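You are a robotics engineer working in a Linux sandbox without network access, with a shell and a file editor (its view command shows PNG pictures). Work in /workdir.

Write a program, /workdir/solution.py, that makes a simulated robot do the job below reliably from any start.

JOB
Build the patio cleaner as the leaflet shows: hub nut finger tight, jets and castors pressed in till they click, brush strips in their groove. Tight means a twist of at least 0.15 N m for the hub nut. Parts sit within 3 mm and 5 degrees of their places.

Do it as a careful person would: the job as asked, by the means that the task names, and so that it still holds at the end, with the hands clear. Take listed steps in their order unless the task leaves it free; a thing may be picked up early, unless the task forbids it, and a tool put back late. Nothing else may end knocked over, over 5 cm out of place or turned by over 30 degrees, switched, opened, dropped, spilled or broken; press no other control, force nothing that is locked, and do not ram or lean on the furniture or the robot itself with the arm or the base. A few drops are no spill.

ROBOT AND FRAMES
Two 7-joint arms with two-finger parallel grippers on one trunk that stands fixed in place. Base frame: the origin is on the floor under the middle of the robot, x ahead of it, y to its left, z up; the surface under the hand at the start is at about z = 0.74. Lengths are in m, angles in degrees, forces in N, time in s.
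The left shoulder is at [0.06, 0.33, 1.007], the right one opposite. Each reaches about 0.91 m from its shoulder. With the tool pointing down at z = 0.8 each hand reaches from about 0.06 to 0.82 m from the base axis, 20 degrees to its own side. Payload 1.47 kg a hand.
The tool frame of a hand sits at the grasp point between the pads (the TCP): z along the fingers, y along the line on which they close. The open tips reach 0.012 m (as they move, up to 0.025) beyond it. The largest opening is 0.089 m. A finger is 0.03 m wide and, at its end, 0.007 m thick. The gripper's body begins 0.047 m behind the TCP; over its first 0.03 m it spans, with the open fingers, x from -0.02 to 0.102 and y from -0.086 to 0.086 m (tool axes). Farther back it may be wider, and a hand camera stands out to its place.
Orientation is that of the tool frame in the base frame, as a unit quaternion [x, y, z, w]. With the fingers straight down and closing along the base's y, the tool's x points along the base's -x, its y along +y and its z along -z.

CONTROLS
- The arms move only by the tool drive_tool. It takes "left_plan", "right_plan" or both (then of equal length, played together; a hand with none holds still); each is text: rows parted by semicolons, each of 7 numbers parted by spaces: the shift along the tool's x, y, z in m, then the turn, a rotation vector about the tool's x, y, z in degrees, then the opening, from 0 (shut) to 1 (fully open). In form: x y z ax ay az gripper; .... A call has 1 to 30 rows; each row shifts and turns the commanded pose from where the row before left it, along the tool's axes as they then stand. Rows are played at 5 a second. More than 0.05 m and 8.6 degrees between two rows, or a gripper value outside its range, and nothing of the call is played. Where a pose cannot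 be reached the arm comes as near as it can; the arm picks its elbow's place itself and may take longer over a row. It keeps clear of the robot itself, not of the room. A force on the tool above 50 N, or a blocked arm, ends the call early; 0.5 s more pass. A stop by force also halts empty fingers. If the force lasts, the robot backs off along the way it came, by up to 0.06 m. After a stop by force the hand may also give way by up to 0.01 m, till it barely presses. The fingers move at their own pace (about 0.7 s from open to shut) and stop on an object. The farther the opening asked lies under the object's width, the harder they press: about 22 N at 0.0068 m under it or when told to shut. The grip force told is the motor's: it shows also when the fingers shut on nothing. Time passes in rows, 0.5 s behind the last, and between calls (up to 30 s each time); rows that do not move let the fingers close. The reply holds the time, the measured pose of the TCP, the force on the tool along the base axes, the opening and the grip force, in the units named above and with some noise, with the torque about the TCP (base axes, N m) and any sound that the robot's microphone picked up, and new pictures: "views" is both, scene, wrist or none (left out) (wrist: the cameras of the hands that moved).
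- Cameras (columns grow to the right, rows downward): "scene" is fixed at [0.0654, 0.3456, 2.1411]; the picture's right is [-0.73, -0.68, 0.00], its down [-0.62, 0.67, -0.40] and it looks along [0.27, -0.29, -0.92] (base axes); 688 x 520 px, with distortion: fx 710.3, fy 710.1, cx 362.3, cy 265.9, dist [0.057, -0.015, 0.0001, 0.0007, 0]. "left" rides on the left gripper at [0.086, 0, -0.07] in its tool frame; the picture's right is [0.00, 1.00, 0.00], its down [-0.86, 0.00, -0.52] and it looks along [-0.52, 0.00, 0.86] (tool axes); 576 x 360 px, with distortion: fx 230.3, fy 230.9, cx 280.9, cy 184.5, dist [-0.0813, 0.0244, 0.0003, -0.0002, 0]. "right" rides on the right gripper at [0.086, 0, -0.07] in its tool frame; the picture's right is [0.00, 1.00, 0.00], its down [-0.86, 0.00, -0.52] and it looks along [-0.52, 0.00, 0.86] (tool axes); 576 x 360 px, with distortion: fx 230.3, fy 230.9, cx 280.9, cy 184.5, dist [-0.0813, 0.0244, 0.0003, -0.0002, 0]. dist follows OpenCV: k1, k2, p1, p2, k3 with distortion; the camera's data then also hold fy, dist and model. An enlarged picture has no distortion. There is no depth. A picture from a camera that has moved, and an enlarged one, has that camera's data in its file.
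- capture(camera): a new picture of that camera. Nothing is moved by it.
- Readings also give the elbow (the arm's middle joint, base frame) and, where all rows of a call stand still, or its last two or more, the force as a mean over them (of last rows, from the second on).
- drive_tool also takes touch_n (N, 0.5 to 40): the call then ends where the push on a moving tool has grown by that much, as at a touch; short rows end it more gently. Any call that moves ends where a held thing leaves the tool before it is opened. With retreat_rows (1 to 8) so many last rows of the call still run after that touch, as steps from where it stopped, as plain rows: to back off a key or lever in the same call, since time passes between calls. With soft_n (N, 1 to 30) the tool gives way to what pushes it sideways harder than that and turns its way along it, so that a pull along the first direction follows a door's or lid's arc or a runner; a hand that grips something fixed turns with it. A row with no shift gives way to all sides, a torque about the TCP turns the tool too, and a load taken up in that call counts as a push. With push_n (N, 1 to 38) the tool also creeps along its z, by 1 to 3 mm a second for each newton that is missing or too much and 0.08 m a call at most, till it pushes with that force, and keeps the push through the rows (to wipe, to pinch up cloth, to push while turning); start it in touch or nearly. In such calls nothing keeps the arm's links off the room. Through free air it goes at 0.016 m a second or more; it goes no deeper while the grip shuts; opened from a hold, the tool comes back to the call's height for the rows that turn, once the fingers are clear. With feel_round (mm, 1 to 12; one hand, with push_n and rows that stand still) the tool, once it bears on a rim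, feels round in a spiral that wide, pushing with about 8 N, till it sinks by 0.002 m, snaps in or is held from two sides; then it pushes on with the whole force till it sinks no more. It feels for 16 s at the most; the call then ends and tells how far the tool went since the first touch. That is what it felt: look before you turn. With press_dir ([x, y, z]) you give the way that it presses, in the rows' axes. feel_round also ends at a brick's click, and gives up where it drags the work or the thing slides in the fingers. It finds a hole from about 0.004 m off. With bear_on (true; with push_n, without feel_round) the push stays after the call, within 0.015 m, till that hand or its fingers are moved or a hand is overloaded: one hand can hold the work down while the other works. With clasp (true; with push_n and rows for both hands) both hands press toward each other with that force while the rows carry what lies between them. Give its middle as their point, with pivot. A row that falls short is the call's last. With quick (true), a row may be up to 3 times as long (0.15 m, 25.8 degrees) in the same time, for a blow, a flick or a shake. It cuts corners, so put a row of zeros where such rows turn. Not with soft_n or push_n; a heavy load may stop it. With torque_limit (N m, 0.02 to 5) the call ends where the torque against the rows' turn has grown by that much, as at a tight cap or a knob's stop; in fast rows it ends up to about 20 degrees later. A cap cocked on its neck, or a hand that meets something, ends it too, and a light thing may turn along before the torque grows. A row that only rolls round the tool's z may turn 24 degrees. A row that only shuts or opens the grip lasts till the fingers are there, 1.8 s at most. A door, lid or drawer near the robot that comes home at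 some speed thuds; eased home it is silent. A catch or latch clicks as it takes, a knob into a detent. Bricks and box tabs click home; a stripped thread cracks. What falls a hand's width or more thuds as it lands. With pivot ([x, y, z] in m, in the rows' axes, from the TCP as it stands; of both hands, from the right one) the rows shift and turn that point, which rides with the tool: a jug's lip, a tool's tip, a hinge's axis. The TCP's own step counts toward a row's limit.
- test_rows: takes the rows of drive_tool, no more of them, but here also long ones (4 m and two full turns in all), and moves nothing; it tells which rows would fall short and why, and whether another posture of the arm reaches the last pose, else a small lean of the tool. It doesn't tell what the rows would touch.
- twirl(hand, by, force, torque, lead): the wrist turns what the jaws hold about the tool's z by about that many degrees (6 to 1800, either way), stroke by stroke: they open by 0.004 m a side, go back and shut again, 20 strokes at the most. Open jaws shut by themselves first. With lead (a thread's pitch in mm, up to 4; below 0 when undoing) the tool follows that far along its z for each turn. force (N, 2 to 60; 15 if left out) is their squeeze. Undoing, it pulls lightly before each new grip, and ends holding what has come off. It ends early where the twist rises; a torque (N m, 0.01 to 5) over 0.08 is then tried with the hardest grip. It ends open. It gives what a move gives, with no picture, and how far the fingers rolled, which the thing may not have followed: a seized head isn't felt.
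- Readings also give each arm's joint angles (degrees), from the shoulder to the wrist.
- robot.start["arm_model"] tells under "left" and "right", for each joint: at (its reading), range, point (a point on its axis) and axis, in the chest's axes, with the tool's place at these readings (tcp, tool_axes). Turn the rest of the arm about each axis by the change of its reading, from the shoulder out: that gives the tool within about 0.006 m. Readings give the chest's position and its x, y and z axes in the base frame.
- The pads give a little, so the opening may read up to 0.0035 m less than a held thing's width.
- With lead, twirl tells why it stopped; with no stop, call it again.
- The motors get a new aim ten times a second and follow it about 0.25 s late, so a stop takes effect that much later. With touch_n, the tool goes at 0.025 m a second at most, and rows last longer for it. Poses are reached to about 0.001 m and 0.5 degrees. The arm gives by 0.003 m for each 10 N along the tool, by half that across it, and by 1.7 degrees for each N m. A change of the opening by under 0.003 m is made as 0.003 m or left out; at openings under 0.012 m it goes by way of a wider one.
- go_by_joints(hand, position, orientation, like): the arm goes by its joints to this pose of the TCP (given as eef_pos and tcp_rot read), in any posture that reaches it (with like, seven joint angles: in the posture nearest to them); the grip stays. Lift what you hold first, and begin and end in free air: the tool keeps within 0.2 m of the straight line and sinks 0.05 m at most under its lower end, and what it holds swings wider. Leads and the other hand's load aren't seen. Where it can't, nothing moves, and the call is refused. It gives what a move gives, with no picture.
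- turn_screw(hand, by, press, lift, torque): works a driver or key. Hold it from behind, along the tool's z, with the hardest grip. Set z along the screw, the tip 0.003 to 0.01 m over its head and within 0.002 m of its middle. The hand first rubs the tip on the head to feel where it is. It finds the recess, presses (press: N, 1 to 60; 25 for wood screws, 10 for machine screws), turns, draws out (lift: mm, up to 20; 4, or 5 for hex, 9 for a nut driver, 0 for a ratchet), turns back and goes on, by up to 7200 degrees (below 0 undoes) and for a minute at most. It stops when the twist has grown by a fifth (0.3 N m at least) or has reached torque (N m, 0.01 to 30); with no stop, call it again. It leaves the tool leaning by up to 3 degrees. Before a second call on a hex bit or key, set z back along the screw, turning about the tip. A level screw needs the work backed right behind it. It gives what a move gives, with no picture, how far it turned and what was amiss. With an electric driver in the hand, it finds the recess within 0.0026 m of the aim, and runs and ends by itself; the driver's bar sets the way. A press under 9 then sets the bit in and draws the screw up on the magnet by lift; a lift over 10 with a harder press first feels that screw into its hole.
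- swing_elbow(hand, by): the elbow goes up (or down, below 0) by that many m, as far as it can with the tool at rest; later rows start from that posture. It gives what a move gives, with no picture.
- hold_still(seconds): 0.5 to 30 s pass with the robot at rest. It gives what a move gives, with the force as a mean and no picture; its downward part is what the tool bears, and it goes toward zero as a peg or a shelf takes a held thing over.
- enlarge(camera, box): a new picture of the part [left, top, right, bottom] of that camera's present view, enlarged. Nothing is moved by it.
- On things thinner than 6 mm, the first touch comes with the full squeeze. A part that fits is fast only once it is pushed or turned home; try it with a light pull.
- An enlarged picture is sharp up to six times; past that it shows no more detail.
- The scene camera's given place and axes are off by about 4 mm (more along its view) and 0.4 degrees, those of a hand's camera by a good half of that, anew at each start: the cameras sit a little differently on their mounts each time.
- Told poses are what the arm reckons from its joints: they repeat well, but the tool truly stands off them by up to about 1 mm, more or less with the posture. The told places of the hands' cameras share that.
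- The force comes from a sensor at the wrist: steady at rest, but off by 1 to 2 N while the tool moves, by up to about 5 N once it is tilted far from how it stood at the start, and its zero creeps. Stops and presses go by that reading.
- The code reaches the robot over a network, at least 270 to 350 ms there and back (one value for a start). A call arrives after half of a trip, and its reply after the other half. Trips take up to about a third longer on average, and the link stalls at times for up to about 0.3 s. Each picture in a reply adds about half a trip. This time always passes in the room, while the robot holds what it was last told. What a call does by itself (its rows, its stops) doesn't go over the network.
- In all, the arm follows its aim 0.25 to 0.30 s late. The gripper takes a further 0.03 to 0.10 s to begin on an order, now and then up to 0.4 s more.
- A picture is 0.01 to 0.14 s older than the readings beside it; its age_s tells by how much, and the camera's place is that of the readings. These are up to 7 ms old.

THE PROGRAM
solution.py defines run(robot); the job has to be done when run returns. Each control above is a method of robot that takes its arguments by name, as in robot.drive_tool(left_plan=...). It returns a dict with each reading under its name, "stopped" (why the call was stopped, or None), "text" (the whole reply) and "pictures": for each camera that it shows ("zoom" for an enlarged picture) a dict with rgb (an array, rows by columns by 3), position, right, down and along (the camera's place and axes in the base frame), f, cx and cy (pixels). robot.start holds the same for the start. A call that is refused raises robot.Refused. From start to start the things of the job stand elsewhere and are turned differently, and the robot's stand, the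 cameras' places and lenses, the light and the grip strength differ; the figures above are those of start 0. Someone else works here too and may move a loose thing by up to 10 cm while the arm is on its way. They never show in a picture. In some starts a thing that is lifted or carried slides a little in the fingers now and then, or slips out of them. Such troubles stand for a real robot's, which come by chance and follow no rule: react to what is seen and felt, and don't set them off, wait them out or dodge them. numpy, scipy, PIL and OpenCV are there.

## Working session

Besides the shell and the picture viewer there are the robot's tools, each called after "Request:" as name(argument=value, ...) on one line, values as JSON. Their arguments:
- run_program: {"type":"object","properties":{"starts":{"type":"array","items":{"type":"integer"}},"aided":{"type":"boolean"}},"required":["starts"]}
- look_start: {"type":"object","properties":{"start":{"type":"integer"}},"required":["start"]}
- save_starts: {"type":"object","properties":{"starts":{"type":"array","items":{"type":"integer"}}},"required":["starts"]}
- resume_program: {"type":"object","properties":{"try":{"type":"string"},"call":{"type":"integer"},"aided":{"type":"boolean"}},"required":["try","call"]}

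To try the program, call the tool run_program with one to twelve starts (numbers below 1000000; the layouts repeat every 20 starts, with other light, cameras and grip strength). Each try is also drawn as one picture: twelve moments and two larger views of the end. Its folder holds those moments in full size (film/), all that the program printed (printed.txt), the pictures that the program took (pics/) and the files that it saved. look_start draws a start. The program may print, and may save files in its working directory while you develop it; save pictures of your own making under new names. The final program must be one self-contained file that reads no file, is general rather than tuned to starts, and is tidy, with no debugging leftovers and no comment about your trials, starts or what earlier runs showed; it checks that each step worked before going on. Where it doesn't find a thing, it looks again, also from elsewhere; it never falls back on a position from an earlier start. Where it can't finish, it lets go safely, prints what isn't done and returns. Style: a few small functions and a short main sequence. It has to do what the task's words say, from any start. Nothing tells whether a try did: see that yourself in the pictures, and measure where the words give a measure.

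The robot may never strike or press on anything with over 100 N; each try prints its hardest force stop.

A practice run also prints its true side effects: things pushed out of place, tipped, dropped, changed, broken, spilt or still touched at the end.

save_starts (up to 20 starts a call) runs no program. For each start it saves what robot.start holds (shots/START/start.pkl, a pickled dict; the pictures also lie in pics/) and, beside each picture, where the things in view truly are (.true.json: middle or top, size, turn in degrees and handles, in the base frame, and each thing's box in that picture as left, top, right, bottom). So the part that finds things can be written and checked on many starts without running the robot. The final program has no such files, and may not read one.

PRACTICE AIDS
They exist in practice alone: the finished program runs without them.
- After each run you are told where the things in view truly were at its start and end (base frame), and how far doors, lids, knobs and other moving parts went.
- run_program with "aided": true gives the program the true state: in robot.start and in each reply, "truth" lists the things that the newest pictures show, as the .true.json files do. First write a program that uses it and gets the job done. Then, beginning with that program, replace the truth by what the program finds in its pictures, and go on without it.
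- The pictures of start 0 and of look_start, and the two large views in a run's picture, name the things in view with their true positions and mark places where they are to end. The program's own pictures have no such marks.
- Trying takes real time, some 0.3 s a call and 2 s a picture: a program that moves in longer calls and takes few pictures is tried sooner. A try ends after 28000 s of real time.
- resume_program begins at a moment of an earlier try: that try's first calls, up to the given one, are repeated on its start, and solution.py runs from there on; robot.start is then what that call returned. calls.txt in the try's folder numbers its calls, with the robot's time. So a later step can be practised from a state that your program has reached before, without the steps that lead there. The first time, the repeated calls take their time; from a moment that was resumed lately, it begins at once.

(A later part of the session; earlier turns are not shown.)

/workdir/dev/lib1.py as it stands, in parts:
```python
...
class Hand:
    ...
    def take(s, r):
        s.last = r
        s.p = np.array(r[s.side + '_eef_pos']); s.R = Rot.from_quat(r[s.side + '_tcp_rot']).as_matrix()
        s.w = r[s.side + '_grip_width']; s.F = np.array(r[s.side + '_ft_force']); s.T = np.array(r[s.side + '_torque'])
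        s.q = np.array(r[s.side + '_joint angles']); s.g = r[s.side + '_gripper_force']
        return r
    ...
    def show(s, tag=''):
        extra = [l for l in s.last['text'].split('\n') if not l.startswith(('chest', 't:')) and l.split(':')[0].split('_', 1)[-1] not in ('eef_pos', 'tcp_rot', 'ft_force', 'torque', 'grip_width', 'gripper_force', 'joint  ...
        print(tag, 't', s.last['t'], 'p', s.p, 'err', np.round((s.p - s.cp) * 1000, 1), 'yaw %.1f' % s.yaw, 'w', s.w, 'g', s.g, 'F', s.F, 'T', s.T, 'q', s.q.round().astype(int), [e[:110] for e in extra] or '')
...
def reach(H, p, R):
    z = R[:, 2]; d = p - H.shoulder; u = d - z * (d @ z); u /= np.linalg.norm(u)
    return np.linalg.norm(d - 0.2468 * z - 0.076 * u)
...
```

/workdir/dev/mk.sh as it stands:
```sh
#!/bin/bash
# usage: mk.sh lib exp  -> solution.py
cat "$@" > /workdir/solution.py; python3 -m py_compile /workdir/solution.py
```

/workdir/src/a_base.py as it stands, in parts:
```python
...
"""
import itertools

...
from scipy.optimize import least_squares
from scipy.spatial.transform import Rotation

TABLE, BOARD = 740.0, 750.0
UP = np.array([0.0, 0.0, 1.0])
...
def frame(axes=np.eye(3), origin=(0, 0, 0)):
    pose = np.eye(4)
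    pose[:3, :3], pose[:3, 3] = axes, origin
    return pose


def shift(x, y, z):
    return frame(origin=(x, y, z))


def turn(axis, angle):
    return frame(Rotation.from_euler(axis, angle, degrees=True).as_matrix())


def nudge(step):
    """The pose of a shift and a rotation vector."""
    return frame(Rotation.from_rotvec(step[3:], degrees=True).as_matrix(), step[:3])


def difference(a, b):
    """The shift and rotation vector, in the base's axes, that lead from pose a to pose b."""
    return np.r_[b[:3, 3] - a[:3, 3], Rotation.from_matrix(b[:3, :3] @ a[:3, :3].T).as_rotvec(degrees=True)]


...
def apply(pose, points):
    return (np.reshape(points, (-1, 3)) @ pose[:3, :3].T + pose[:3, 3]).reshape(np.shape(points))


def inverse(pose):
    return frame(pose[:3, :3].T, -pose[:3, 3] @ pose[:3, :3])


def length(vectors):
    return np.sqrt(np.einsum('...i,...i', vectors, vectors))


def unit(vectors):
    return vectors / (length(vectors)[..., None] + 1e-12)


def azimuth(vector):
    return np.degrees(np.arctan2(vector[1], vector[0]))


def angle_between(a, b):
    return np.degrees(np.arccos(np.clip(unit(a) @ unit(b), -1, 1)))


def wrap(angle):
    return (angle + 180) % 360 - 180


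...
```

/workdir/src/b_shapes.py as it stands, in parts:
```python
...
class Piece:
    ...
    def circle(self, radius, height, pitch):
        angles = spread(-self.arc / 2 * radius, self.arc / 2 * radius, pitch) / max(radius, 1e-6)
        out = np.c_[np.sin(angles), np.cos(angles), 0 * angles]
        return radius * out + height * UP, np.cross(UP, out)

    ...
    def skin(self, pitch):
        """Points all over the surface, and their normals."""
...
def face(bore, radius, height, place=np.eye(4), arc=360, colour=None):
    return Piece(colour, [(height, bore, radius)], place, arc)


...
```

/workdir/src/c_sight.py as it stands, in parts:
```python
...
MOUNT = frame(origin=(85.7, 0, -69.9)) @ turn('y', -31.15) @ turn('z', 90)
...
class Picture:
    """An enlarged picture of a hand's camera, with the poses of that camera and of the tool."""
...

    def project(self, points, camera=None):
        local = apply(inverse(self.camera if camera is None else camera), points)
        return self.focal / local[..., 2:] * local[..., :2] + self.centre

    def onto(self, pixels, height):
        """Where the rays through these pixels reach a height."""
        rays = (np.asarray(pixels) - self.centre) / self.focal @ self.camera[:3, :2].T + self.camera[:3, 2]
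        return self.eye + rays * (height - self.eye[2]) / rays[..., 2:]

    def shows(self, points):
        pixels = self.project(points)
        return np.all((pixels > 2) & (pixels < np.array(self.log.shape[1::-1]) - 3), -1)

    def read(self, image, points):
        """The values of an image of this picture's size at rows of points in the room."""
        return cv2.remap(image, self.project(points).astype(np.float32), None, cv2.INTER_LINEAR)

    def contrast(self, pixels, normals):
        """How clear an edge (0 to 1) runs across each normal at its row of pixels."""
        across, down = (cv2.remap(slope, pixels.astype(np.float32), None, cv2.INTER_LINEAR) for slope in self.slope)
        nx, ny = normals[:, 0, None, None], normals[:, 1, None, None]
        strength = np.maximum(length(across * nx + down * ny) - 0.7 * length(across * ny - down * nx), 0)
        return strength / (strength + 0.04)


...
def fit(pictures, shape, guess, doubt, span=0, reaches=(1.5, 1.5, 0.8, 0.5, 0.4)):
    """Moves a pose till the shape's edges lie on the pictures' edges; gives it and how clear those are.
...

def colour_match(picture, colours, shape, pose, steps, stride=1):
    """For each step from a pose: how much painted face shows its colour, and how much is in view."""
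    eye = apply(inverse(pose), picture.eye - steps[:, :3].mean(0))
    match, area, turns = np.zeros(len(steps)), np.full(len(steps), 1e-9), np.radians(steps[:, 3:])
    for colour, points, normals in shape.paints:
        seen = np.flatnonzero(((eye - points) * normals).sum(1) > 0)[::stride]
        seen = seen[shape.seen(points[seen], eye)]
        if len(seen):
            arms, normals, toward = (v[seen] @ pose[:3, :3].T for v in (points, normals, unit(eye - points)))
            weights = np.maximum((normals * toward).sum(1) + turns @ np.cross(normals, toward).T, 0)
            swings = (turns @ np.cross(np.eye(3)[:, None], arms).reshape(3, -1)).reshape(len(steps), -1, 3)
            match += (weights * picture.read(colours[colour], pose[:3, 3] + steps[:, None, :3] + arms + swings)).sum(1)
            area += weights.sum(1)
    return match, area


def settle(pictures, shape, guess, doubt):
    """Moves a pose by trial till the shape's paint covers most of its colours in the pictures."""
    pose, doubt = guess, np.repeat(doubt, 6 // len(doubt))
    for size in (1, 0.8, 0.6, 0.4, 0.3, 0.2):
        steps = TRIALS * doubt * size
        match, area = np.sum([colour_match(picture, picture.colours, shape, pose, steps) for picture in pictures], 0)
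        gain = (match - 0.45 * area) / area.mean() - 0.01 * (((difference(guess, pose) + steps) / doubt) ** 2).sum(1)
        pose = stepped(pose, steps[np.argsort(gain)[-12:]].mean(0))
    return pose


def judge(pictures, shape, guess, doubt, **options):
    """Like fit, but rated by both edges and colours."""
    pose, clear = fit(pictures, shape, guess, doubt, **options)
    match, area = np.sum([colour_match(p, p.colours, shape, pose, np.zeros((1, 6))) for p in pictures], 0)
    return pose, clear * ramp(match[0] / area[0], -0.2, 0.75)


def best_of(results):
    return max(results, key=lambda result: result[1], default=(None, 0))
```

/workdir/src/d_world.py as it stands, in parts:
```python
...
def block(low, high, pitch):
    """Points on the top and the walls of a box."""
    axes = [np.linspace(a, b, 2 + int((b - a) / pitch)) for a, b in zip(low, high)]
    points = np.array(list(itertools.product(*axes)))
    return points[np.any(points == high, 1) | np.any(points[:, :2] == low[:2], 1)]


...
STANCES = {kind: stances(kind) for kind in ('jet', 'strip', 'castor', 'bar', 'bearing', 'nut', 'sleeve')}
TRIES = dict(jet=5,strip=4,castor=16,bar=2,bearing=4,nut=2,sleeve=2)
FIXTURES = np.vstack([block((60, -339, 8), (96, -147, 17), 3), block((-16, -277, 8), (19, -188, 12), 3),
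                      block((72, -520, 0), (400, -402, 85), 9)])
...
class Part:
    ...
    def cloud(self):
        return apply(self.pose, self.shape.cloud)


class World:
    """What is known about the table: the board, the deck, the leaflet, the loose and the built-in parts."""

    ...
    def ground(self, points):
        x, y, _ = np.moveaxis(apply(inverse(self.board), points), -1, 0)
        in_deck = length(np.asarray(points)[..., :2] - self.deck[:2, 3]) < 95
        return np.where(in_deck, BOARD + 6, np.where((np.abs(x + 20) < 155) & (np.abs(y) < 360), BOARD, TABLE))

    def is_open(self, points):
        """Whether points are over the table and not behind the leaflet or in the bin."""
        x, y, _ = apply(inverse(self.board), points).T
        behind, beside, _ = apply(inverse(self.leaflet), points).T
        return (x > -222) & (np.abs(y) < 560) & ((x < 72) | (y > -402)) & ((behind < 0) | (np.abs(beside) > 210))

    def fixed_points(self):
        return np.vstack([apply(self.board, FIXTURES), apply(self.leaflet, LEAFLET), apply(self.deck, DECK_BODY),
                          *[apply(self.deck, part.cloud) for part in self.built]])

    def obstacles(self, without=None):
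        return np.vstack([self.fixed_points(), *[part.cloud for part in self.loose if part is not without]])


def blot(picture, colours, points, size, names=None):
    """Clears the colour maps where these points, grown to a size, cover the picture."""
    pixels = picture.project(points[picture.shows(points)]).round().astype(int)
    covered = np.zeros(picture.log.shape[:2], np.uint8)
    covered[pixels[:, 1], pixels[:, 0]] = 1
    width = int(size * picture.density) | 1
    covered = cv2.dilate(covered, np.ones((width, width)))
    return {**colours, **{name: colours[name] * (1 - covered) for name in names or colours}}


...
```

View /workdir/pics/a.png

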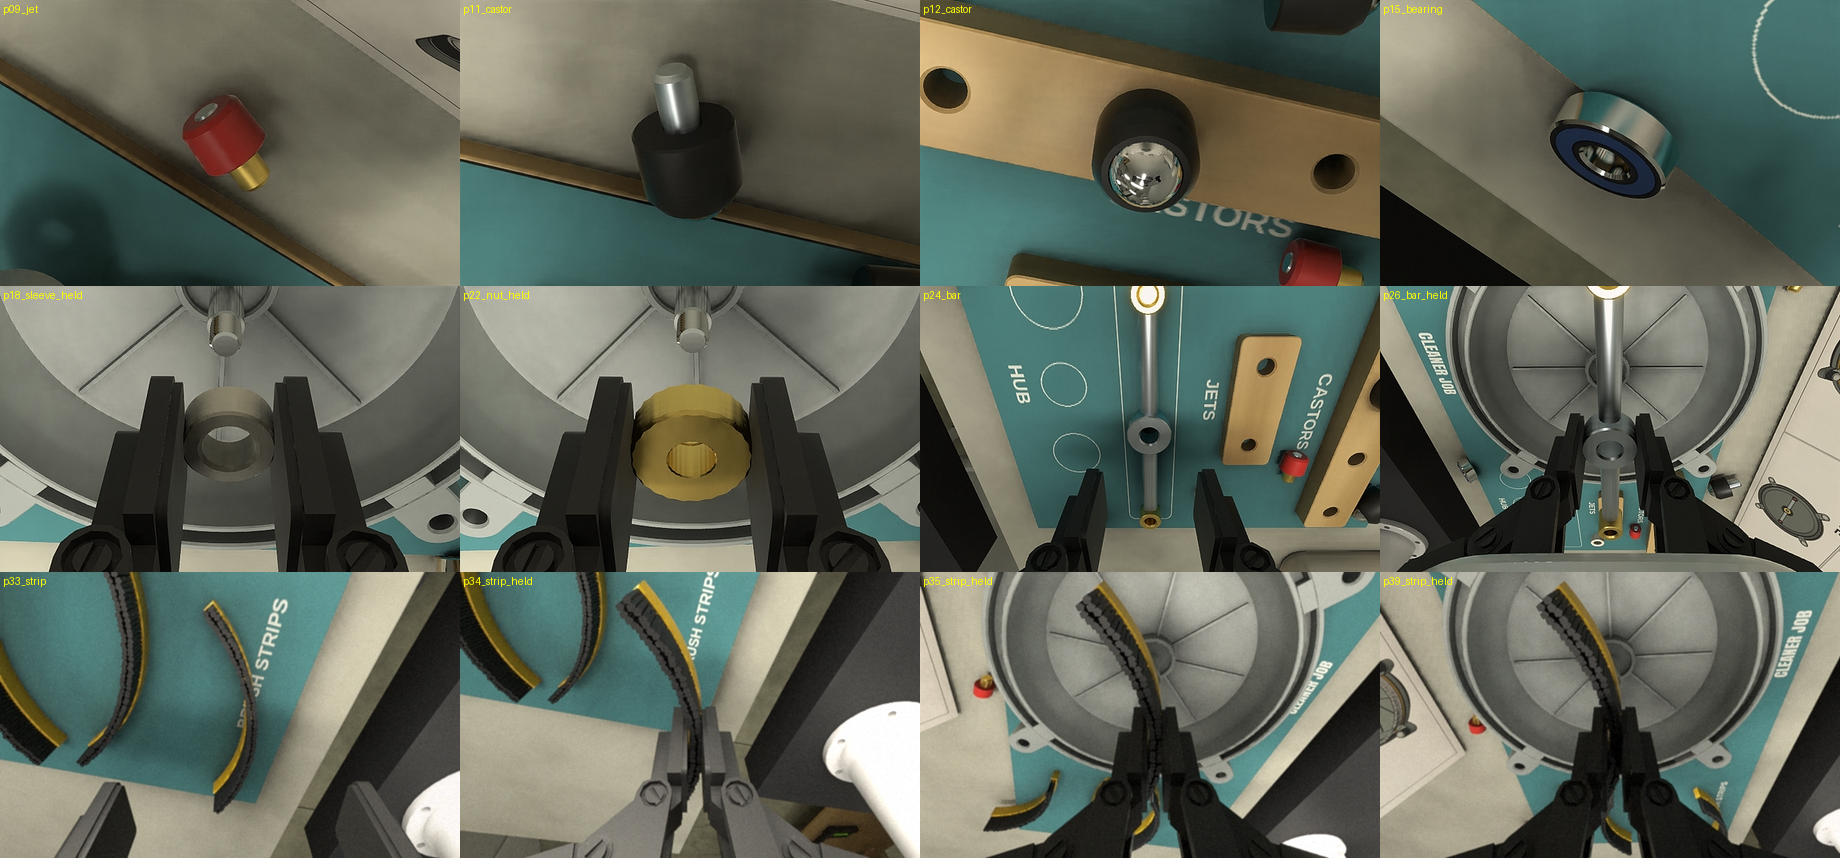

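```bash
cd /workdir; grep -n -i -E "twirl|twist|roll" runs/005_start7/printed.txt | cut -c1-600 | tail -8; echo; sed -n 1,200p dev/e3.py | tail -32; echo; cut -c1-260 runs/006_start1/printed.txt | head -24
```

```text
49:twirl t 157.8 p [0.5454 0.0491 0.8305] err [0. 0. 0.] yaw 29.5 w 0.0416 g 0.1 F [-0.2  0.4 -0.7] T [-0.06 -0.03  0.01] q [33 37  7 89 -6 55 12]  ['fingers rolled: 720.0', 'strokes: 6']
51:twirl t 208.9 p [0.5453 0.0488 0.828 ] err [0. 0. 0.] yaw 29.2 w 0.0416 g 0.1 F [ 0.3  0.4 -0.6] T [-0.07  0.04  0.  ] q [31 37  9 88 -8 56 14]  ['fingers rolled: 720.0', 'strokes: 6']
53:twirl t 266.6 p [0.544  0.048  0.8252] err [0. 0. 0.] yaw 32.5 w 0.042 g 0.2 F [ 0.1  0.5 -0.4] T [-0.07  0.01  0.01] q [ 30  37  11  89 -10  55  12] the twist at the wrist rose to the torque asked for ['fingers rolled: 710.0', 'strokes: 7', 'stopped: the twist at the wrist rose to the torque asked for']


def run(robot):
    print(type(robot.start['truth']), robot.start['truth'][:2] if isinstance(robot.start['truth'], list) else robot.start['truth'])
    L, H = Hand(robot, 'left'), Hand(robot, 'right')
    D = np.array([0.545, 0.05, 0.75])
    L.go([0.3, 0.45, 1.0], down_R(20)); L.show('L'); L.call('swing_elbow', by=0.3); L.show('L')
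    H.call('swing_elbow', by=0.3); H.show('R')
    H.go([0.45, -0.2, 0.95], down_R(30)); H.show('R')
    H.call('swing_elbow', by=0.3); H.show('R')
    def stack(name, P, dia, h, yaw, yaw2, foot):
        R = down_R(yaw); H.grip(dia + 0.02)
        H.over(P, R); H.go([*P[:2], 0.75 + 0.025 + 0.012]); H.show('pre')
        H.go([*P[:2], 0.75 + 0.025 + 0.002], touch_n=5); H.show('low')
        H.grip(0); H.show('gripped')
        H.by([0, 0, 0.08]); zoom(robot, H, H.p - [0, 0, 0.02], 4, name + '_held', name)
        H.over(D, down_R(yaw2), 0.87); H.go([*D[:2], 0.808 + 0.027 + 0.01]); H.show('above')
        zoom(robot, H, H.p - [0, 0, 0.035], 3, name + '_above', name)
        H.go([*D[:2], foot + 0.027 - 0.004], step=0.004, touch_n=6); H.show('down')
        H.still(3); H.show('still')
        zoom(robot, H, H.p - [0, 0, 0.025], 4, name + '_down', name)
    def leave(name, dia):
        H.grip(dia + 0.012); H.show('open'); H.by([0, 0, 0.07]); zoom(robot, H, D + [0, 0, 0.03], 3, name + '_left', name)
    stack('bearing', np.array([0.42, -0.115]), 0.032, 0.01, 30, 30, 0.755); leave('bearing', 0.032)
    stack('sleeve', np.array([0.439, -0.271]), 0.022, 0.01, 30, 30, 0.765); leave('sleeve', 0.022)
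    stack('bar', np.array([0.477, -0.2]), 0.029, 0.016, 90, 90, 0.775); leave('bar', 0.029)
    stack('nut', np.array([0.39, -0.166]), 0.028, 0.013, 0, 30, 0.79)
    for i in range(3):
        H.call('twirl', by=720, force=15, torque=0.25, lead=1.5); H.show('twirl')
        zoom(robot, H, D + [0, 0, 0.05], 4, 'nut_tw', 'nut')

grip t 19.1 p [ 0.5228 -0.2164  0.7947] err [-0.2  0.6 -0.3] yaw 45.0 w 0.0261 g 25.6 F [ 0.   0.1 -0.1] T [0. 0. 0.] q [ 50  21 -36 126  20  38 -46] 
   TRUE held ball castor [0.523, -0.218, 0.834] -90.0 0 [0.813, 0.855]
above t 25.2 p [ 0.3488 -0.0958  0.8405] err [0.  0.4 0.5] yaw 45.0 w 0.0261 g 24.8 F [ 0.2  0.1 -0.5] T [-0.02  0.02  0.  ] q [ 69  -8 -31 148  -6  39  -1] 
   TRUE above ball castor [0.349, -0.096, 0.819] -90.0 0 [0.798, 0.84]
in t 26.9 p [ 0.3489 -0.0956  0.8331] err [0.1 0.6 1.1] yaw 45.0 w 0.0261 g 25.2 F [-0.1 -0.1 -0.5] T [ 0.02 -0.02  0.  ] q [ 70  -6 -31 148  -5  37  -2] 
step t 28.4 p [ 0.349  -0.0955  0.8313] err [0.2 0.7 0.8] yaw 45.0 w 0.0261 g 24.6 F [-0.1 -0.2 -0.4] T [ 0.03 -0.01  0.  ] q [ 70  -6 -31 148  -5  37  -2] 
step t 29.9 p [ 0.3489 -0.0956  0.8294] err [0.1 0.6 0.4] yaw 45.0 w 0.0261 g 24.7 F [ 0.   0.  -0.5] T [0. 0. 0.] q [ 70  -6 -31 148  -5  37  -2] 
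step t 31.5 p [ 0.349  -0.0956  0.8279] err [0.2 0.6 0.4] yaw 45.0 w 0.0261 g 24.9 F [ 0.1 -0.1 -0.4] T [0.01 0.02 0.  ] q [ 70  -5 -31 148  -4  36  -2] 
step t 33.0 p [ 0.3489 -0.0956  0.8267] err [0.1 0.6 0.7] yaw 45.0 w 0.0261 g 25.1 F [ 0.1 -0.2 -0.4] T [0.02 0.02 0.  ] q [ 70  -5 -31 148  -4  36  -2] 
   TRUE step ball castor [0.349, -0.096, 0.806] -90.0 0 [0.785, 0.827]
   TRUE sc cleaner deck [0.445, 0.0, 0.779] -90.0 0 [0.75, 0.808]
step t 35.9 p [ 0.349  -0.0955  0.8251] err [0.2 0.7 0.6] yaw 45.0 w 0.0261 g 24.8 F [ 0.  -0.1 -0.5] T [0.01 0.01 0.  ] q [ 70  -5 -31 148  -4  36  -3] 
step t 37.4 p [ 0.3489 -0.0956  0.8236] err [0.1 0.6 0.6] yaw 45.0 w 0.0261 g 24.6 F [ 0.1 -0.1 -0.4] T [0.02 0.01 0.  ] q [ 70  -5 -31 148  -4  36  -3] 
step t 38.9 p [ 0.3489 -0.0957  0.8225] err [0.1 0.5 1. ] yaw 45.0 w 0.0261 g 24.7 F [ 0.1  0.1 -0.3] T [-0.01  0.01  0.  ] q [ 70  -4 -31 148  -4  35  -3] 
step t 40.3 p [ 0.349  -0.0955  0.821 ] err [0.2 0.7 1. ] yaw 45.0 w 0.0261 g 24.9 F [0.1 0.1 0.3] T [-0.01 -0.01  0.01] q [ 70  -4 -31 148  -4  35  -3] 
   TRUE step ball castor [0.349, -0.096, 0.8] -90.0 0 [0.779, 0.821]
   TRUE sc cleaner deck [0.445, 0.0, 0.779] -90.0 0 [0.75, 0.808]
step t 43.4 p [ 0.3491 -0.0954  0.8209] err [0.3 0.8 2.4] yaw 45.0 w 0.0261 g 25.4 F [-1.3 -1.5  5.1] T [-0.01  0.05  0.  ] q [ 70  -4 -31 148  -3  35  -3] 
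step t 44.9 p [ 0.3492 -0.0953  0.8209] err [0. 0. 0.] yaw 44.6 w 0.0261 g 24.5 F [-2.5 -2.7  8. ] T [-0.06  0.08  0.  ] q [ 70  -4 -31 148  -3  35  -3] 
step t 46.4 p [ 0.3492 -0.0953  0.8208] err [-0.  -0.   1.4] yaw 44.6 w 0.0261 g 25.0 F [-4.3 -4.4 13. ] T [-0.1   0.13  0.01] q [ 70  -4 -31 148  -3  35  -3] 
step t 47.9 p [ 0.3494 -0.0951  0.8207] err [0.2 0.2 2.8] yaw 44.6 w 0.0261 g 24.5 F [-4.7 -4.9 15.3] T [-0.11  0.16  0.  ] q [ 70  -4 -31 148  -3  35  -3] 
   TRUE step ball castor [0.35, -0.095, 0.8] -90.0 0 [0.778, 0.821]
   TRUE sc cleaner deck [0.446, 0.001, 0.779] -90.0 0 [0.75, 0.808]
open t 51.6 p [ 0.3494 -0.0951  0.821 ] err [0.2 0.2 3.1] yaw 44.6 w 0.0449 g 0.1 F [-0.1 -0.1  0.1] T [ 0.02 -0.03  0.  ] q [ 70  -4 -31 148  -3  35  -3] 
```

```bash
cd /workdir; python3 - <<'E'
import re
s=open('src/c_sight.py').read()
s=s.replace("""    def project(self, points, camera=None):""","""    def from_tool(self):
        \"\"\"The same picture with the tool's frame in place of the base's.\"\"\"
        other = copy.copy(self)
        other.camera = inverse(self.tool) @ self.camera
        other.eye = other.camera[:3, 3]
        return other

    def project(self, points, camera=None):""")
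s=s.replace("""    def contrast(self, pixels, normals):""","""    def blot(self, points, names):
        \"\"\"Clears these colours where the points of a known thing cover the picture.\"\"\"
        pixels = self.project(points[self.shows(points)]).round().astype(int)
        covered = np.zeros(self.log.shape[:2], np.uint8)
        covered[pixels[:, 1], pixels[:, 0]] = 1
        covered = cv2.dilate(covered, np.ones((int(4 * self.density) | 1,) * 2))
        for name in names:
            self.colours[name][covered > 0] = 0

    def contrast(self, pixels, normals):""")
s=s.replace("def colour_match(picture, colours, shape, pose, steps, stride=1):","def colour_match(picture, shape, pose, steps, stride=1):")
s=s.replace("picture.read(colours[colour], pose[:3, 3] + steps[:, None, :3] + arms + swings)).sum(1)","picture.read(picture.colours[colour], moved)).sum(1)")
s=s.replace("            match += (weights","            moved = pose[:3, 3] + steps[:, None, :3] + arms + swings\n            match += (weights")
s=s.replace("colour_match(picture, picture.colours, shape","colour_match(picture, shape").replace("colour_match(p, p.colours, shape","colour_match(p, shape")
open('src/c_sight.py','w').write(s)
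s=open('src/a_base.py').read()
s=s.replace("import itertools","import copy\nimport itertools").replace("from scipy.spatial.transform","from scipy.spatial import cKDTree\nfrom scipy.spatial.transform")
s=s.replace("def wrap(angle):",'''def swing(a, b):
    """The shortest turn that takes one direction to another, as a rotation vector."""
    return unit(np.cross(a, b)) * angle_between(a, b)


def rotation(vector):
    return nudge(np.r_[0, 0, 0, vector])


def about(point, motion):
    """A motion made about this point in place of the origin."""
    return shift(*point) @ motion @ shift(*np.negative(point))


def wrap(angle):''')
open('src/a_base.py','w').write(s)
s=open('src/d_world.py').read()
s=s[:s.index('def blot(picture')]
s=s.replace("TRIES = dict(jet=5,strip=4,castor=16,bar=2,bearing=4,nut=2,sleeve=2)\n","COUNTS = {'bearing': 1, 'sleeve': 1, 'bar': 1, 'nut': 1, 'jet': 2, 'castor': 4, 'strip': 4}\nTRIES = dict(jet=5,strip=4,castor=16,bar=2,bearing=4,nut=2,sleeve=2)\n")
s=s.rstrip()+'''

    def add(self, parts):
        """Notes loose parts; of those that claim the same room, or are too many, the clearest stay."""
        known, self.loose = self.loose, []
        for part in sorted(known + parts, key=lambda part: -part.quality):
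            if (sum(other.kind == part.kind for other in self.loose + self.built) < COUNTS[part.kind]
                    and not any(part.overlaps(other) or other.overlaps(part) for other in self.loose)):
                self.loose.append(part)


def find_deck(picture, yaw=0):
    """The deck, which shows as a plain disc on the teal board, and how clear it is."""
    places = np.moveaxis(np.mgrid[250:800:4, -320:320:4, BOARD + 25:BOARD + 26], 0, -1)[:, :, 0]
    radius = np.hypot(*np.mgrid[-160:161:4, -160:161:4])
    around, within = (radius > 125) & (radius < 160), radius < 105
    teal = picture.read(picture.log[..., 1] - picture.log[..., 0], places)
    x, y, _ = places.reshape(-1, 3)[cv2.filter2D(teal, -1, around / around.sum() - within / within.sum()).argmax()]
    guess, _ = fit([picture], DECK, shift(x, y, BOARD), (8, 8, 3, 0.1, 0.1, 1), span=12)
    guesses = [shift(*guess[:2, 3], BOARD) @ turn('z', yaw + change) for change in range(-42, 45, 3)]
    return best_of(fit([picture], DECK, guess, (4, 4, 3, 0.1, 0.1, 2), reaches=(2, 1)) for guess in guesses)


def find_leaflet(picture, deck):
    """The middle of the leaflet's foot, found from the two dark drawings in its lowest row."""
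    disc, halo = (np.vstack([face(0, 1, 0).circle(r, 0, 7)[0] for r in radii]) for radii in ((12, 24), (42,)))
    marks = [apply(turn('y', -63), np.vstack([mark + (50, side, 0) for side in (100, -101)])) for mark in (disc, halo)]
    feet = np.mgrid[140:320:3, -140:140:4, 0:1].reshape(3, -1).T + (*deck[:2, 3], TABLE)
    results = []
    for yaw in range(-18, 19, 2):
        inner, outer = (feet[:, None] + apply(turn('z', yaw), mark) for mark in marks)
        dark = [np.percentile(picture.read(picture.colours['dark'], points), 50, 1) for points in (inner, outer)]
        dark = [picture.read(picture.colours['dark'], points).mean(1) for points in (inner, outer)]
        contrast = (dark[0] - dark[1]) * picture.shows(outer).all(1)
        results.append((shift(*feet[contrast.argmax()]) @ turn('z', yaw), contrast.max()))
    return best_of(results)


def calibrate(pictures, deck):
    """The camera's true place on the hand, the deck's pose and the colour of its floor, from several views."""
    poses = [fit([picture], DECK, deck, (6, 1), span=9)[0] for picture in pictures]
    marks, floor = DECK.cloud[::len(DECK.cloud) // 12], DECK.pieces[0].skin(10)[0][None]
    doubt = np.array([3, 3, 3, 0.4, 0.4, 0.4, 50, 50, 0.3, 0.05, 0.05, 20])

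    def misses(x):
        pixels = [picture.project(apply(deck @ nudge(x[6:]), marks), picture.tool @ MOUNT @ nudge(x[:6]))
                  - picture.project(apply(pose, marks)) for picture, pose in zip(pictures, poses)]
        return np.r_[np.ravel(pixels) / 2, x / doubt]

    solved = least_squares(misses, np.zeros(12))
    grey = np.median([picture.read(picture.log, apply(pose, floor))[0] for picture, pose in zip(pictures, poses)], (0, 1))
    return MOUNT @ nudge(solved.x[:6]), grey, deck @ nudge(solved.x[6:]), np.abs(solved.fun).mean()


def likely_places(picture, world, kind):
    """Places on the table, a few mm apart, where the picture has the main colour of a kind of part."""
    pitch = round(4 * picture.density)
    nearby = cv2.blur(picture.colours[SHAPES[kind].paints[0][0]], (3 * pitch, 3 * pitch))[::pitch, ::pitch]
    places = picture.onto(pitch * np.argwhere(nearby > 0.1)[:, ::-1], BOARD + 10)
    places[:, 2] = world.ground(places)
    return places[world.is_open(places)]


def find_parts(pictures, world, kinds):
    """The loose parts of these kinds that all the pictures show."""
    found = []
    for picture in pictures:
        picture.blot(world.fixed_points(), ('brass', 'white', 'grey'))
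    for kind in kinds:
        shape, poses, places = SHAPES[kind], STANCES[kind], likely_places(pictures[0], world, kind)
        steps, stride = np.c_[places, 0 * places], 1 + len(shape.paints[0][1]) // 100
        if not len(places):
            continue
        match = np.array([np.divide(*np.sum([colour_match(p, shape, pose, steps, stride) for p in pictures], 0)) for pose in poses])
        for _ in range(8):
            if match.max() < 0.45:
                break
            near = length(places - places[match.max(0).argmax()]) < 14
            local = match * near
            guesses = [shift(*places[local[i].argmax()]) @ poses[i] for i in np.argsort(-local.max(1))[:TRIES[kind]]
                       if local[i].max() > 0.7 * local.max()]
            if kind == 'strip' or len(pictures) > 1:
                guesses = [settle(pictures, shape, guess, (4, 6)) for guess in guesses]
            pose, _ = best_of(judge(pictures, shape, guess, (3, 8), reaches=(2, 1.5, 0.8)) for guess in guesses)
            part = Part(kind, *judge(pictures, shape, pose, (2, 6), span=3))
            if part.quality > 0.25:
                found.append(part)
            if part.quality > 0.35:
                for picture in pictures:
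                    picture.blot(part.cloud, picture.colours)
                near |= length(places[:, None, :2] - part.cloud[::9, :2]).min(1) < 14
            match[:, near] = 0
    return found
'''
s=s.replace('''        return apply(self.pose, self.shape.cloud)
''','''        return apply(self.pose, self.shape.cloud)

    def overlaps(self, other):
        return np.mean(cKDTree(other.cloud).query(self.cloud[::3], distance_upper_bound=5)[0] < 4) > 0.3
''')
open('src/d_world.py','w').write(s)
E
cat > src/e_hand.py <<'E'


# ---------------------------------------------------------------- the hands

FULL_OPENING = 89


def downward(yaw):
    """The tool pointing down, with its camera toward this azimuth."""
    return turn('z', yaw) @ turn('x', 180)


def lean(pose):
    return swing(-UP, pose[:3, 2])


def heading(pose):
    return azimuth(rotation(-lean(pose))[:3, :3] @ pose[:3, 0])


def raised(pose, height):
    return shift(0, 0, height) @ pose


def fingertips(width):
    """How far the fingers reach beyond the TCP at an opening."""
    return np.sqrt(55 ** 2 - (width / 2 - 9) ** 2) - 30


class Hand:
    """One arm with its gripper and camera. The aim is the pose that it was last told to take."""

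    def __init__(self, robot, side):
        self.robot, self.side, self.sign = robot, side, 1 if side == 'left' else -1
        self.shoulder = np.array([60, 330 * self.sign, 1007])
        self.rest = shift(250, 550 * self.sign, 1000) @ downward(50 * self.sign)
        self.lens = robot.start['pictures'][side]
        self.mount, self.grey = MOUNT, None
        self.note(robot.start)
        self.aim, self.opening = self.pose, self.width

    def note(self, reply):
        self.reply, self.width = reply, 1000 * reply[self.side + '_grip_width']
        self.pose = frame(Rotation.from_quat(reply[self.side + '_tcp_rot']).as_matrix(),
                          1000 * np.array(reply[self.side + '_eef_pos']))

    def effort(self, pose):
        """How awkward a pose is for the arm; infinite if it is out of reach."""
        axis, arm = pose[:3, 2], pose[:3, 3] - self.shoulder
        stretch = length(arm - 246.8 * axis - 76 * unit(arm - axis * (arm @ axis)))
        roll = abs(wrap(heading(pose) - azimuth(arm)))
        if stretch > 635 or roll > 140:
            return np.inf
        return angle_between(axis, -UP) / 15 + (roll / 90) ** 2 + max(stretch - 590, 200 - stretch, 0) / 10

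    def route(self, goals, stride=45, angle=8):
        """Poses in small steps from the aim through the goals, rolling the way that the wrist has room for."""
        poses = [self.aim]
        yaw = azimuth(self.aim[:3, 3] - self.shoulder) + self.sign * self.reply[self.side + '_joint angles'][6]
        for goal in goals:
            start, bearing = poses[-1], azimuth(goal[:3, 3] - self.shoulder)
            yaw += wrap(heading(start) - yaw)
            roll = wrap(heading(goal) - yaw)
            if abs(roll) > 20:
                roll = bearing + wrap(heading(goal) - bearing) - yaw
            a, b = (np.r_[pose[:3, 3], lean(pose)] for pose in (start, goal))
            count = int(max(length((b - a)[:3]) / stride, np.hypot(length((b - a)[3:]), roll) / angle)) + 1
            poses += [nudge(a + share * (b - a)) @ downward(yaw + share * roll) for share in np.linspace(0, 1, count + 1)[1:]]
            yaw += roll
        return poses[1:]

    def plan(self, poses):
        steps = [difference(np.eye(4), inverse(a) @ b) for a, b in zip([self.aim, *poses], poses)]
        rows = [(*step[:3] / 1000, *step[3:], self.opening / FULL_OPENING) for step in steps]
        return {self.side + '_plan': '; '.join(' '.join(f'{value:.5f}' for value in row) for row in rows)}

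    def can_reach(self, *goals):
        poses = self.route(goals, 600, 45)
        return len(poses) <= 30 and 'fall short' not in self.robot.test_rows(**self.plan(poses))['text']

    def drive(self, poses, **options):
        """Goes through the poses; tells whether it got to the last."""
        for first in range(0, len(poses), 30):
            self.note(self.robot.drive_tool(**self.plan(poses[first:first + 30]), **options))
            self.aim = poses[first:first + 30][-1]
            miss = difference(self.aim, self.pose)
            if self.reply['stopped'] or 'push_n' in options or max(length(miss[:3]), length(miss[3:])) > 4:
                self.aim = self.pose
                return False
        return True

    def move(self, *goals, stride=45, **options):
        return self.drive(self.route(goals, stride), **options)

    def call(self, control, **arguments):
        self.note(control(hand=self.side, **arguments))
        self.aim = self.pose

    def grip(self, opening):
        self.opening = min(opening, FULL_OPENING)
        self.drive([self.aim])

    def push(self, force, seconds, **options):
        """Presses straight down; tells whether a click was heard."""
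        self.drive([self.aim] * round(5 * seconds), push_n=force, press_dir=list(-self.aim[2, :3]), **options)
        return 'click' in self.reply['text']

    def picture(self, points):
        """An enlarged picture of the room that these points span."""
        local = apply(inverse(self.aim @ self.mount), points)
        lens, size = self.lens, np.array(self.lens['rgb'].shape[1::-1])
        matrix = np.array([[lens['f'], 0, lens['cx']], [0, lens['fy'], lens['cy']], [0, 0, 1]])
        rays = np.c_[np.clip(local[:, :2] / np.maximum(local[:, 2:], 1), -1.4, 1.4), np.ones(len(local))]
        pixels = cv2.projectPoints(rays, np.zeros(3), np.zeros(3), matrix, np.array(lens['dist']))[0][:, 0]
        half = size / 2 * np.clip(np.max(np.ptp(pixels, axis=0) / size), 1 / 5, 1)
        middle = np.clip((pixels.min(0) + pixels.max(0)) / 2, half, size - half)
        reply = self.robot.enlarge(camera=self.side, box=[round(v) for v in np.r_[middle - half, middle + half]])
        picture = Picture(reply['pictures']['zoom'], self.mount, self.grey)
        self.aim = picture.tool
        return picture
E
cat > src/f_plan.py <<'E'


# ---------------------------------------------------------------- room for the hand

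def tool_boxes(opening, width):
    """Lower and upper corners of the boxes that the gripper's half at y > 0 sweeps as it shuts to a width."""
    tip, inner, outer = fingertips(width), width / 2, opening / 2
    return np.array([[(-15, inner, tip - 15), (15, outer + 7, tip)], [(-15, inner, tip - 42), (15, outer + 13, tip - 15)],
                     [(-26, -9, -80), (26, outer + 45, tip - 42)], [(-58, -9, -150), (44, 51, -72)],
                     [(38, -9, -112), (118, 24, -52)], [(-75, -9, -330), (75, 75, -145)]])


class Room:
    """The room that the things on the table leave for a gripper at an opening."""

    def __init__(self, world, opening, width, without=None):
        self.world, self.boxes = world, tool_boxes(opening, width)
        self.points = world.obstacles(without)
        corners = np.vstack([list(itertools.product(*box.T)) for box in self.boxes] + [block(*self.boxes[0], 8)])
        self.corners = np.vstack([corners, corners * (1, -1, 1)])

    def above_ground(self, pose):
        corners = apply(pose, self.corners)
        return np.min(corners[:, 2] - self.world.ground(corners))

    def clearance(self, pose):
        """The distance from the gripper to the nearest thing, up to 20 mm; below 0 where they overlap."""
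        points = apply(inverse(pose), self.points)
        points[:, 1] = np.abs(points[:, 1])
        points = points[(points[:, 1] < 115) & (np.abs(points[:, 0] - 20) < 120) & (points[:, 2] < 45)]
        outside = np.maximum(self.boxes[:, None, 0] - points, points - self.boxes[:, None, 1])
        return np.min(length(np.maximum(outside, 0)) + np.minimum(outside.max(2), 0), initial=20)

    def cost(self, hand, pose):
        effort = hand.effort(pose)
        if effort == np.inf or self.above_ground(pose) < 1.4:
            return np.inf
        clearance = self.clearance(pose)
        return np.inf if clearance < 0.3 else effort + 12 / clearance


def travel(hand, world, goal):
    """Goes up, across and down to a pose, no higher than it has to."""
    room = Room(world, hand.width, hand.width)
    ends = np.array([hand.aim[2, 3], goal[2, 3]])
    for height in range(875, 1100, 25):
        ways = [raised(pose, max(height - pose[2, 3], 0)) for pose in (hand.aim, goal)]
        across = hand.route(ways)[len(hand.route(ways[:1])):-1]
        if all(room.above_ground(pose) > 30 and room.clearance(pose) > 15 for pose in across):
            break
    arrived = hand.drive(hand.route([*ways, goal]) + [goal] * 2)
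    return arrived


def view_pose(target, offset, yaw):
    """The tool's pose that has its camera at an offset from the target, and the target clear of the fingers."""
    sight = apply(downward(yaw) @ turn('y', -18), UP)
    return shift(*target + offset) @ rotation(swing(sight, -offset)) @ downward(yaw) @ shift(*-MOUNT[:3, 3])


def look(hand, world, points, *offsets, rolls=(0, 45, -45, 90, -90)):
    """Pictures of some points from these offsets, or from as near to them as the arm and the room allow."""
    target, room = (points.min(0) + points.max(0)) / 2, Room(world, hand.width + 20, hand.width)
    outward = unit((target - hand.shoulder) * (1, 1, 0))
    options = [(abs(pull) / 20, [view_pose(target, offset - pull * outward, azimuth(outward) + roll) for offset in offsets])
               for pull in (0, -60, 60, 120, 180, 260) for roll in rolls]
    _, poses = min(options, key=lambda option: option[0] + sum(room.cost(hand, pose) for pose in option[1]))
    pictures = []
    for pose in poses:
        travel(hand, world, pose)
        pictures.append(hand.picture(points))
    return pictures


def around(centre, x, y, z=0):
    """The corners of a box with these half sizes."""
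    return centre + np.array(list(itertools.product((-x, x), (-y, y), (-z, z))))
E
cat > dev/wrap.py <<'E'


# ======== dev wrapper
import pickle, time, builtins
np.set_printoptions(precision=1, suppress=True, linewidth=220)
LOG = open('log.txt', 'w')
def log(*a):
    builtins.print('%6.1f' % (SPY[0].t if SPY else 0), *a, file=LOG, flush=True)
SPY = []
MID = {'castor': (0, 0, 6), 'jet': (0, 0, 1.5), 'bearing': (0, 0, 5), 'sleeve': (0, 0, 5), 'nut': (0, 0, 6.5), 'bar': (0, 0, 8), 'strip': (0, -12.3, 15.5), 'deck': (0, 0, 29)}
PLAIN = ('eef_pos', 'tcp_rot', 'ft_force', 'torque', 'grip_width', 'gripper_force', 'joint angles', 'elbow')
class Spy:
    def __init__(s, robot):
        s.r, s.start, s.Refused, s.n, s.k, s.t, s.truth = robot, robot.start, robot.Refused, 0, 0, 0, []
        SPY.append(s)
    def __getattr__(s, name):
        def f(**kw):
            r = getattr(s.r, name)(**kw); s.n += 1; s.t = r.get('t', s.t) or s.t
            if name == 'enlarge':
                s.k += 1; s.truth = r.get('truth') or []; r['pictures']['zoom']['truth'] = s.truth; r['pictures']['zoom']['k'] = s.k
                return r
            side = kw.get('hand') or ('left' if 'left_plan' in kw else 'right')
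            extra = [l[:150] for l in r['text'].split('\n') if not l.startswith(('chest', 't:')) and l.split(':')[0].split('_', 1)[-1] not in PLAIN and 'joints allow' not in l and 'every row is in reach' not in l]
            opts = {k: v for k, v in kw.items() if 'plan' not in k and k not in ('hand', 'press_dir')}
            if name == 'test_rows':
                if extra: log('   #%d test_rows' % s.n, extra[:1])
            elif (extra or opts) and name != 'swing_elbow':
                log('   #%d %s %s' % (s.n, side[0], name if name != 'drive_tool' else ''), opts, np.array(r[side + '_eef_pos']) * 1000, 'w%.1f' % (r[side + '_grip_width'] * 1000), 'F', np.array(r[side + '_ft_force']), 'q', np.round(r[side + '_joint angles']).astype(int), extra)
            return r
        return f
def versus(kind, pose, truth=None):
    c = apply(pose, MID[kind]); T = [t for t in (SPY[0].truth if truth is None else truth) if kind in t['name']]
    if not T: return '%s %s (no truth)' % (kind, c)
    t = min(T, key=lambda t: length(np.array(t['centre']) * 1000 - c))
    return '%s %s err %s tilt %.0f/%d yaw %.1f/%.1f' % (kind, c.round().astype(int), c - np.array(t['centre']) * 1000, angle_between(pose[:3, 2], UP), t['tilt'], azimuth(pose[:3, 0]), t['yaw'])
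_init = Picture.__init__
def _pinit(s, data, mount=MOUNT, grey=None):
    _init(s, data, mount, grey); s.truth = data.get('truth'); s.k = data.get('k')
    d = {k: v for k, v in data.items()}; d['mount'], d['grey'] = mount, grey
    pickle.dump(d, open('z%03d.pkl' % s.k, 'wb'))
Picture.__init__ = _pinit
def keep(name, **kw): pickle.dump(kw, open(name + '.pkl', 'wb'))
E
cat > dev/x1.py <<'E'


def run(robot):
    robot = Spy(robot)
    left, right = Hand(robot, 'left'), Hand(robot, 'right')
    def park(h):
        h.move(raised(h.aim, max(0, 960 - h.aim[2, 3])), h.rest); h.call(robot.swing_elbow, by=0.3)
    park(right); park(left)
    target = np.array([520, 0, BOARD])
    left.move(view_pose(target, np.array([-40, 60, 450.]), -20)); left.call(robot.swing_elbow, by=0.3)
    deck, q = find_deck(left.picture(around(target, 200, 280)))
    log('deck', versus('deck', deck), q)
    target = deck[:3, 3] + (240, 0, 70)
    left.move(view_pose(target, np.array([-270, 60, 340.]), -10))
    leaflet, q = find_leaflet(left.picture(around(target, 110, 290, 60)), deck)
    t = [t for t in robot.truth if 'leaflet' in t['name'] or 'sheet' in t['name'] or 'instr' in t['name']]
    log('leaflet', apply(leaflet, (96.5, 0, 0)), azimuth(leaflet[:3, 0]), q, [(u['centre'], u['yaw']) for u in t])
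    world = World(deck, leaflet)
    for hand, ys in ((left, (300,)), (right, (0, -300))):
        az = azimuth(deck[:3, 3] - hand.shoulder)
        pics = [look(hand, world, around(deck[:3, 3] + 40 * UP, 110, 110), apply(turn('z', az + roll), (out, 0, 250)), rolls=[roll])[0] for roll, out in ((-100, 80), (0, -30), (100, 80))]
        hand.mount, hand.grey, world.deck, res = calibrate(pics, deck); world.board = world.deck
        log('cal', difference(MOUNT, hand.mount), res, versus('deck', world.deck))
        for y in ys:
            for x in (-120, 50, 220):
                pics = look(hand, world, around(apply(world.board, (x, y, 0)), 120, 195), np.array([-0.3 * x, -0.1 * y, 330]))
                t0 = time.time(); F = find_parts(pics, world, STANCES); world.add(F)
                log('tile', pics[0].k, x, y, '%.1fs' % (time.time() - t0), [(p.kind, round(float(p.quality), 2)) for p in F])
                keep('tile%03d' % pics[0].k, deck=world.deck, leaflet=leaflet)
        for part in list(world.loose):
            if (part.kind == 'strip') != (hand is left): continue
            log('survey', versus(part.kind, part.pose, []), round(part.quality, 2))
            c = part.cloud; pics = look(hand, world, np.vstack([c + d for d in around(np.zeros(3), 12, 12, 5)]), np.array([0, 75, 200]), np.array([0, -75, 200]))
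            t0 = time.time(); F = find_parts(pics, world, [part.kind])
            keep('insp%03d' % pics[0].k, deck=world.deck, leaflet=leaflet, kind=part.kind, pose=part.pose)
            for p in F: log('  insp', pics[0].k, versus(p.kind, p.pose), round(p.quality, 2), '%.1fs' % (time.time() - t0))
        park(hand)
    log('counts', [sum(p.kind == k for p in world.loose) for k in COUNTS])
E
dev/mk.sh src/[a-f]_*.py dev/wrap.py dev/x1.py
```

```text
(no output)
```

Request:
run_program(starts=[15], aided=true)

```text
start 15: the program ran to its end; ended at 268 s after 95 calls; force stops 0; side effects: none; picture: runs/008_start15/film.png
truly, at the start (base frame, m): ball bearing middle [0.271, -0.222, 0.755], turned -100.0 degrees; nylon sleeve middle [0.451, -0.435, 0.755], turned -161.0 degrees; spray bar middle [0.377, -0.35, 0.758], turned -90.0 degrees; brush strip middle [0.285, 0.153, 0.766], turned -81.0 degrees; brush strip middle [0.395, 0.14, 0.766], turned -90.0 degrees; brush strip middle [0.457, 0.14, 0.766], turned -90.0 degrees; brush strip middle [0.613, 0.23, 0.755], turned 108.0 degrees; hub nut middle [0.324, -0.415, 0.757], turned -34.0 degrees; water jet middle [0.57, -0.303, 0.759], turned 5.0 degrees; water jet middle [0.481, -0.349, 0.759], turned 176.0 degrees; ball castor middle [0.603, -0.253, 0.753], turned 82.0 degrees; ball castor middle [0.482, -0.292, 0.763], turned 135.0 degrees; ball castor middle [0.569, -0.37, 0.764], turned 156.0 degrees; ball castor middle [0.482, -0.434, 0.764], turned 158.0 degrees; cleaner deck middle [0.445, -0.1, 0.779], turned -90.0 degrees; cleaner job board middle [0.425, -0.1, 0.754], turned -90.0 degrees
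truly, at the end (base frame, m): ball bearing middle [0.271, -0.222, 0.755], turned -100.0 degrees; nylon sleeve middle [0.451, -0.435, 0.755], turned -161.0 degrees; spray bar middle [0.377, -0.35, 0.758], turned -90.0 degrees; brush strip middle [0.285, 0.153, 0.766], turned -81.0 degrees; brush strip middle [0.395, 0.14, 0.766], turned -90.0 degrees; brush strip middle [0.457, 0.14, 0.766], turned -90.0 degrees; brush strip middle [0.613, 0.23, 0.755], turned 108.0 degrees; hub nut middle [0.324, -0.415, 0.757], turned -34.0 degrees; water jet middle [0.57, -0.303, 0.759], turned 5.0 degrees; water jet middle [0.481, -0.349, 0.759], turned 176.0 degrees; ball castor middle [0.603, -0.253, 0.753], turned 82.0 degrees; ball castor middle [0.482, -0.292, 0.763], turned 135.0 degrees; ball castor middle [0.569, -0.37, 0.764], turned 156.0 degrees; ball castor middle [0.482, -0.434, 0.764], turned 158.0 degrees
```

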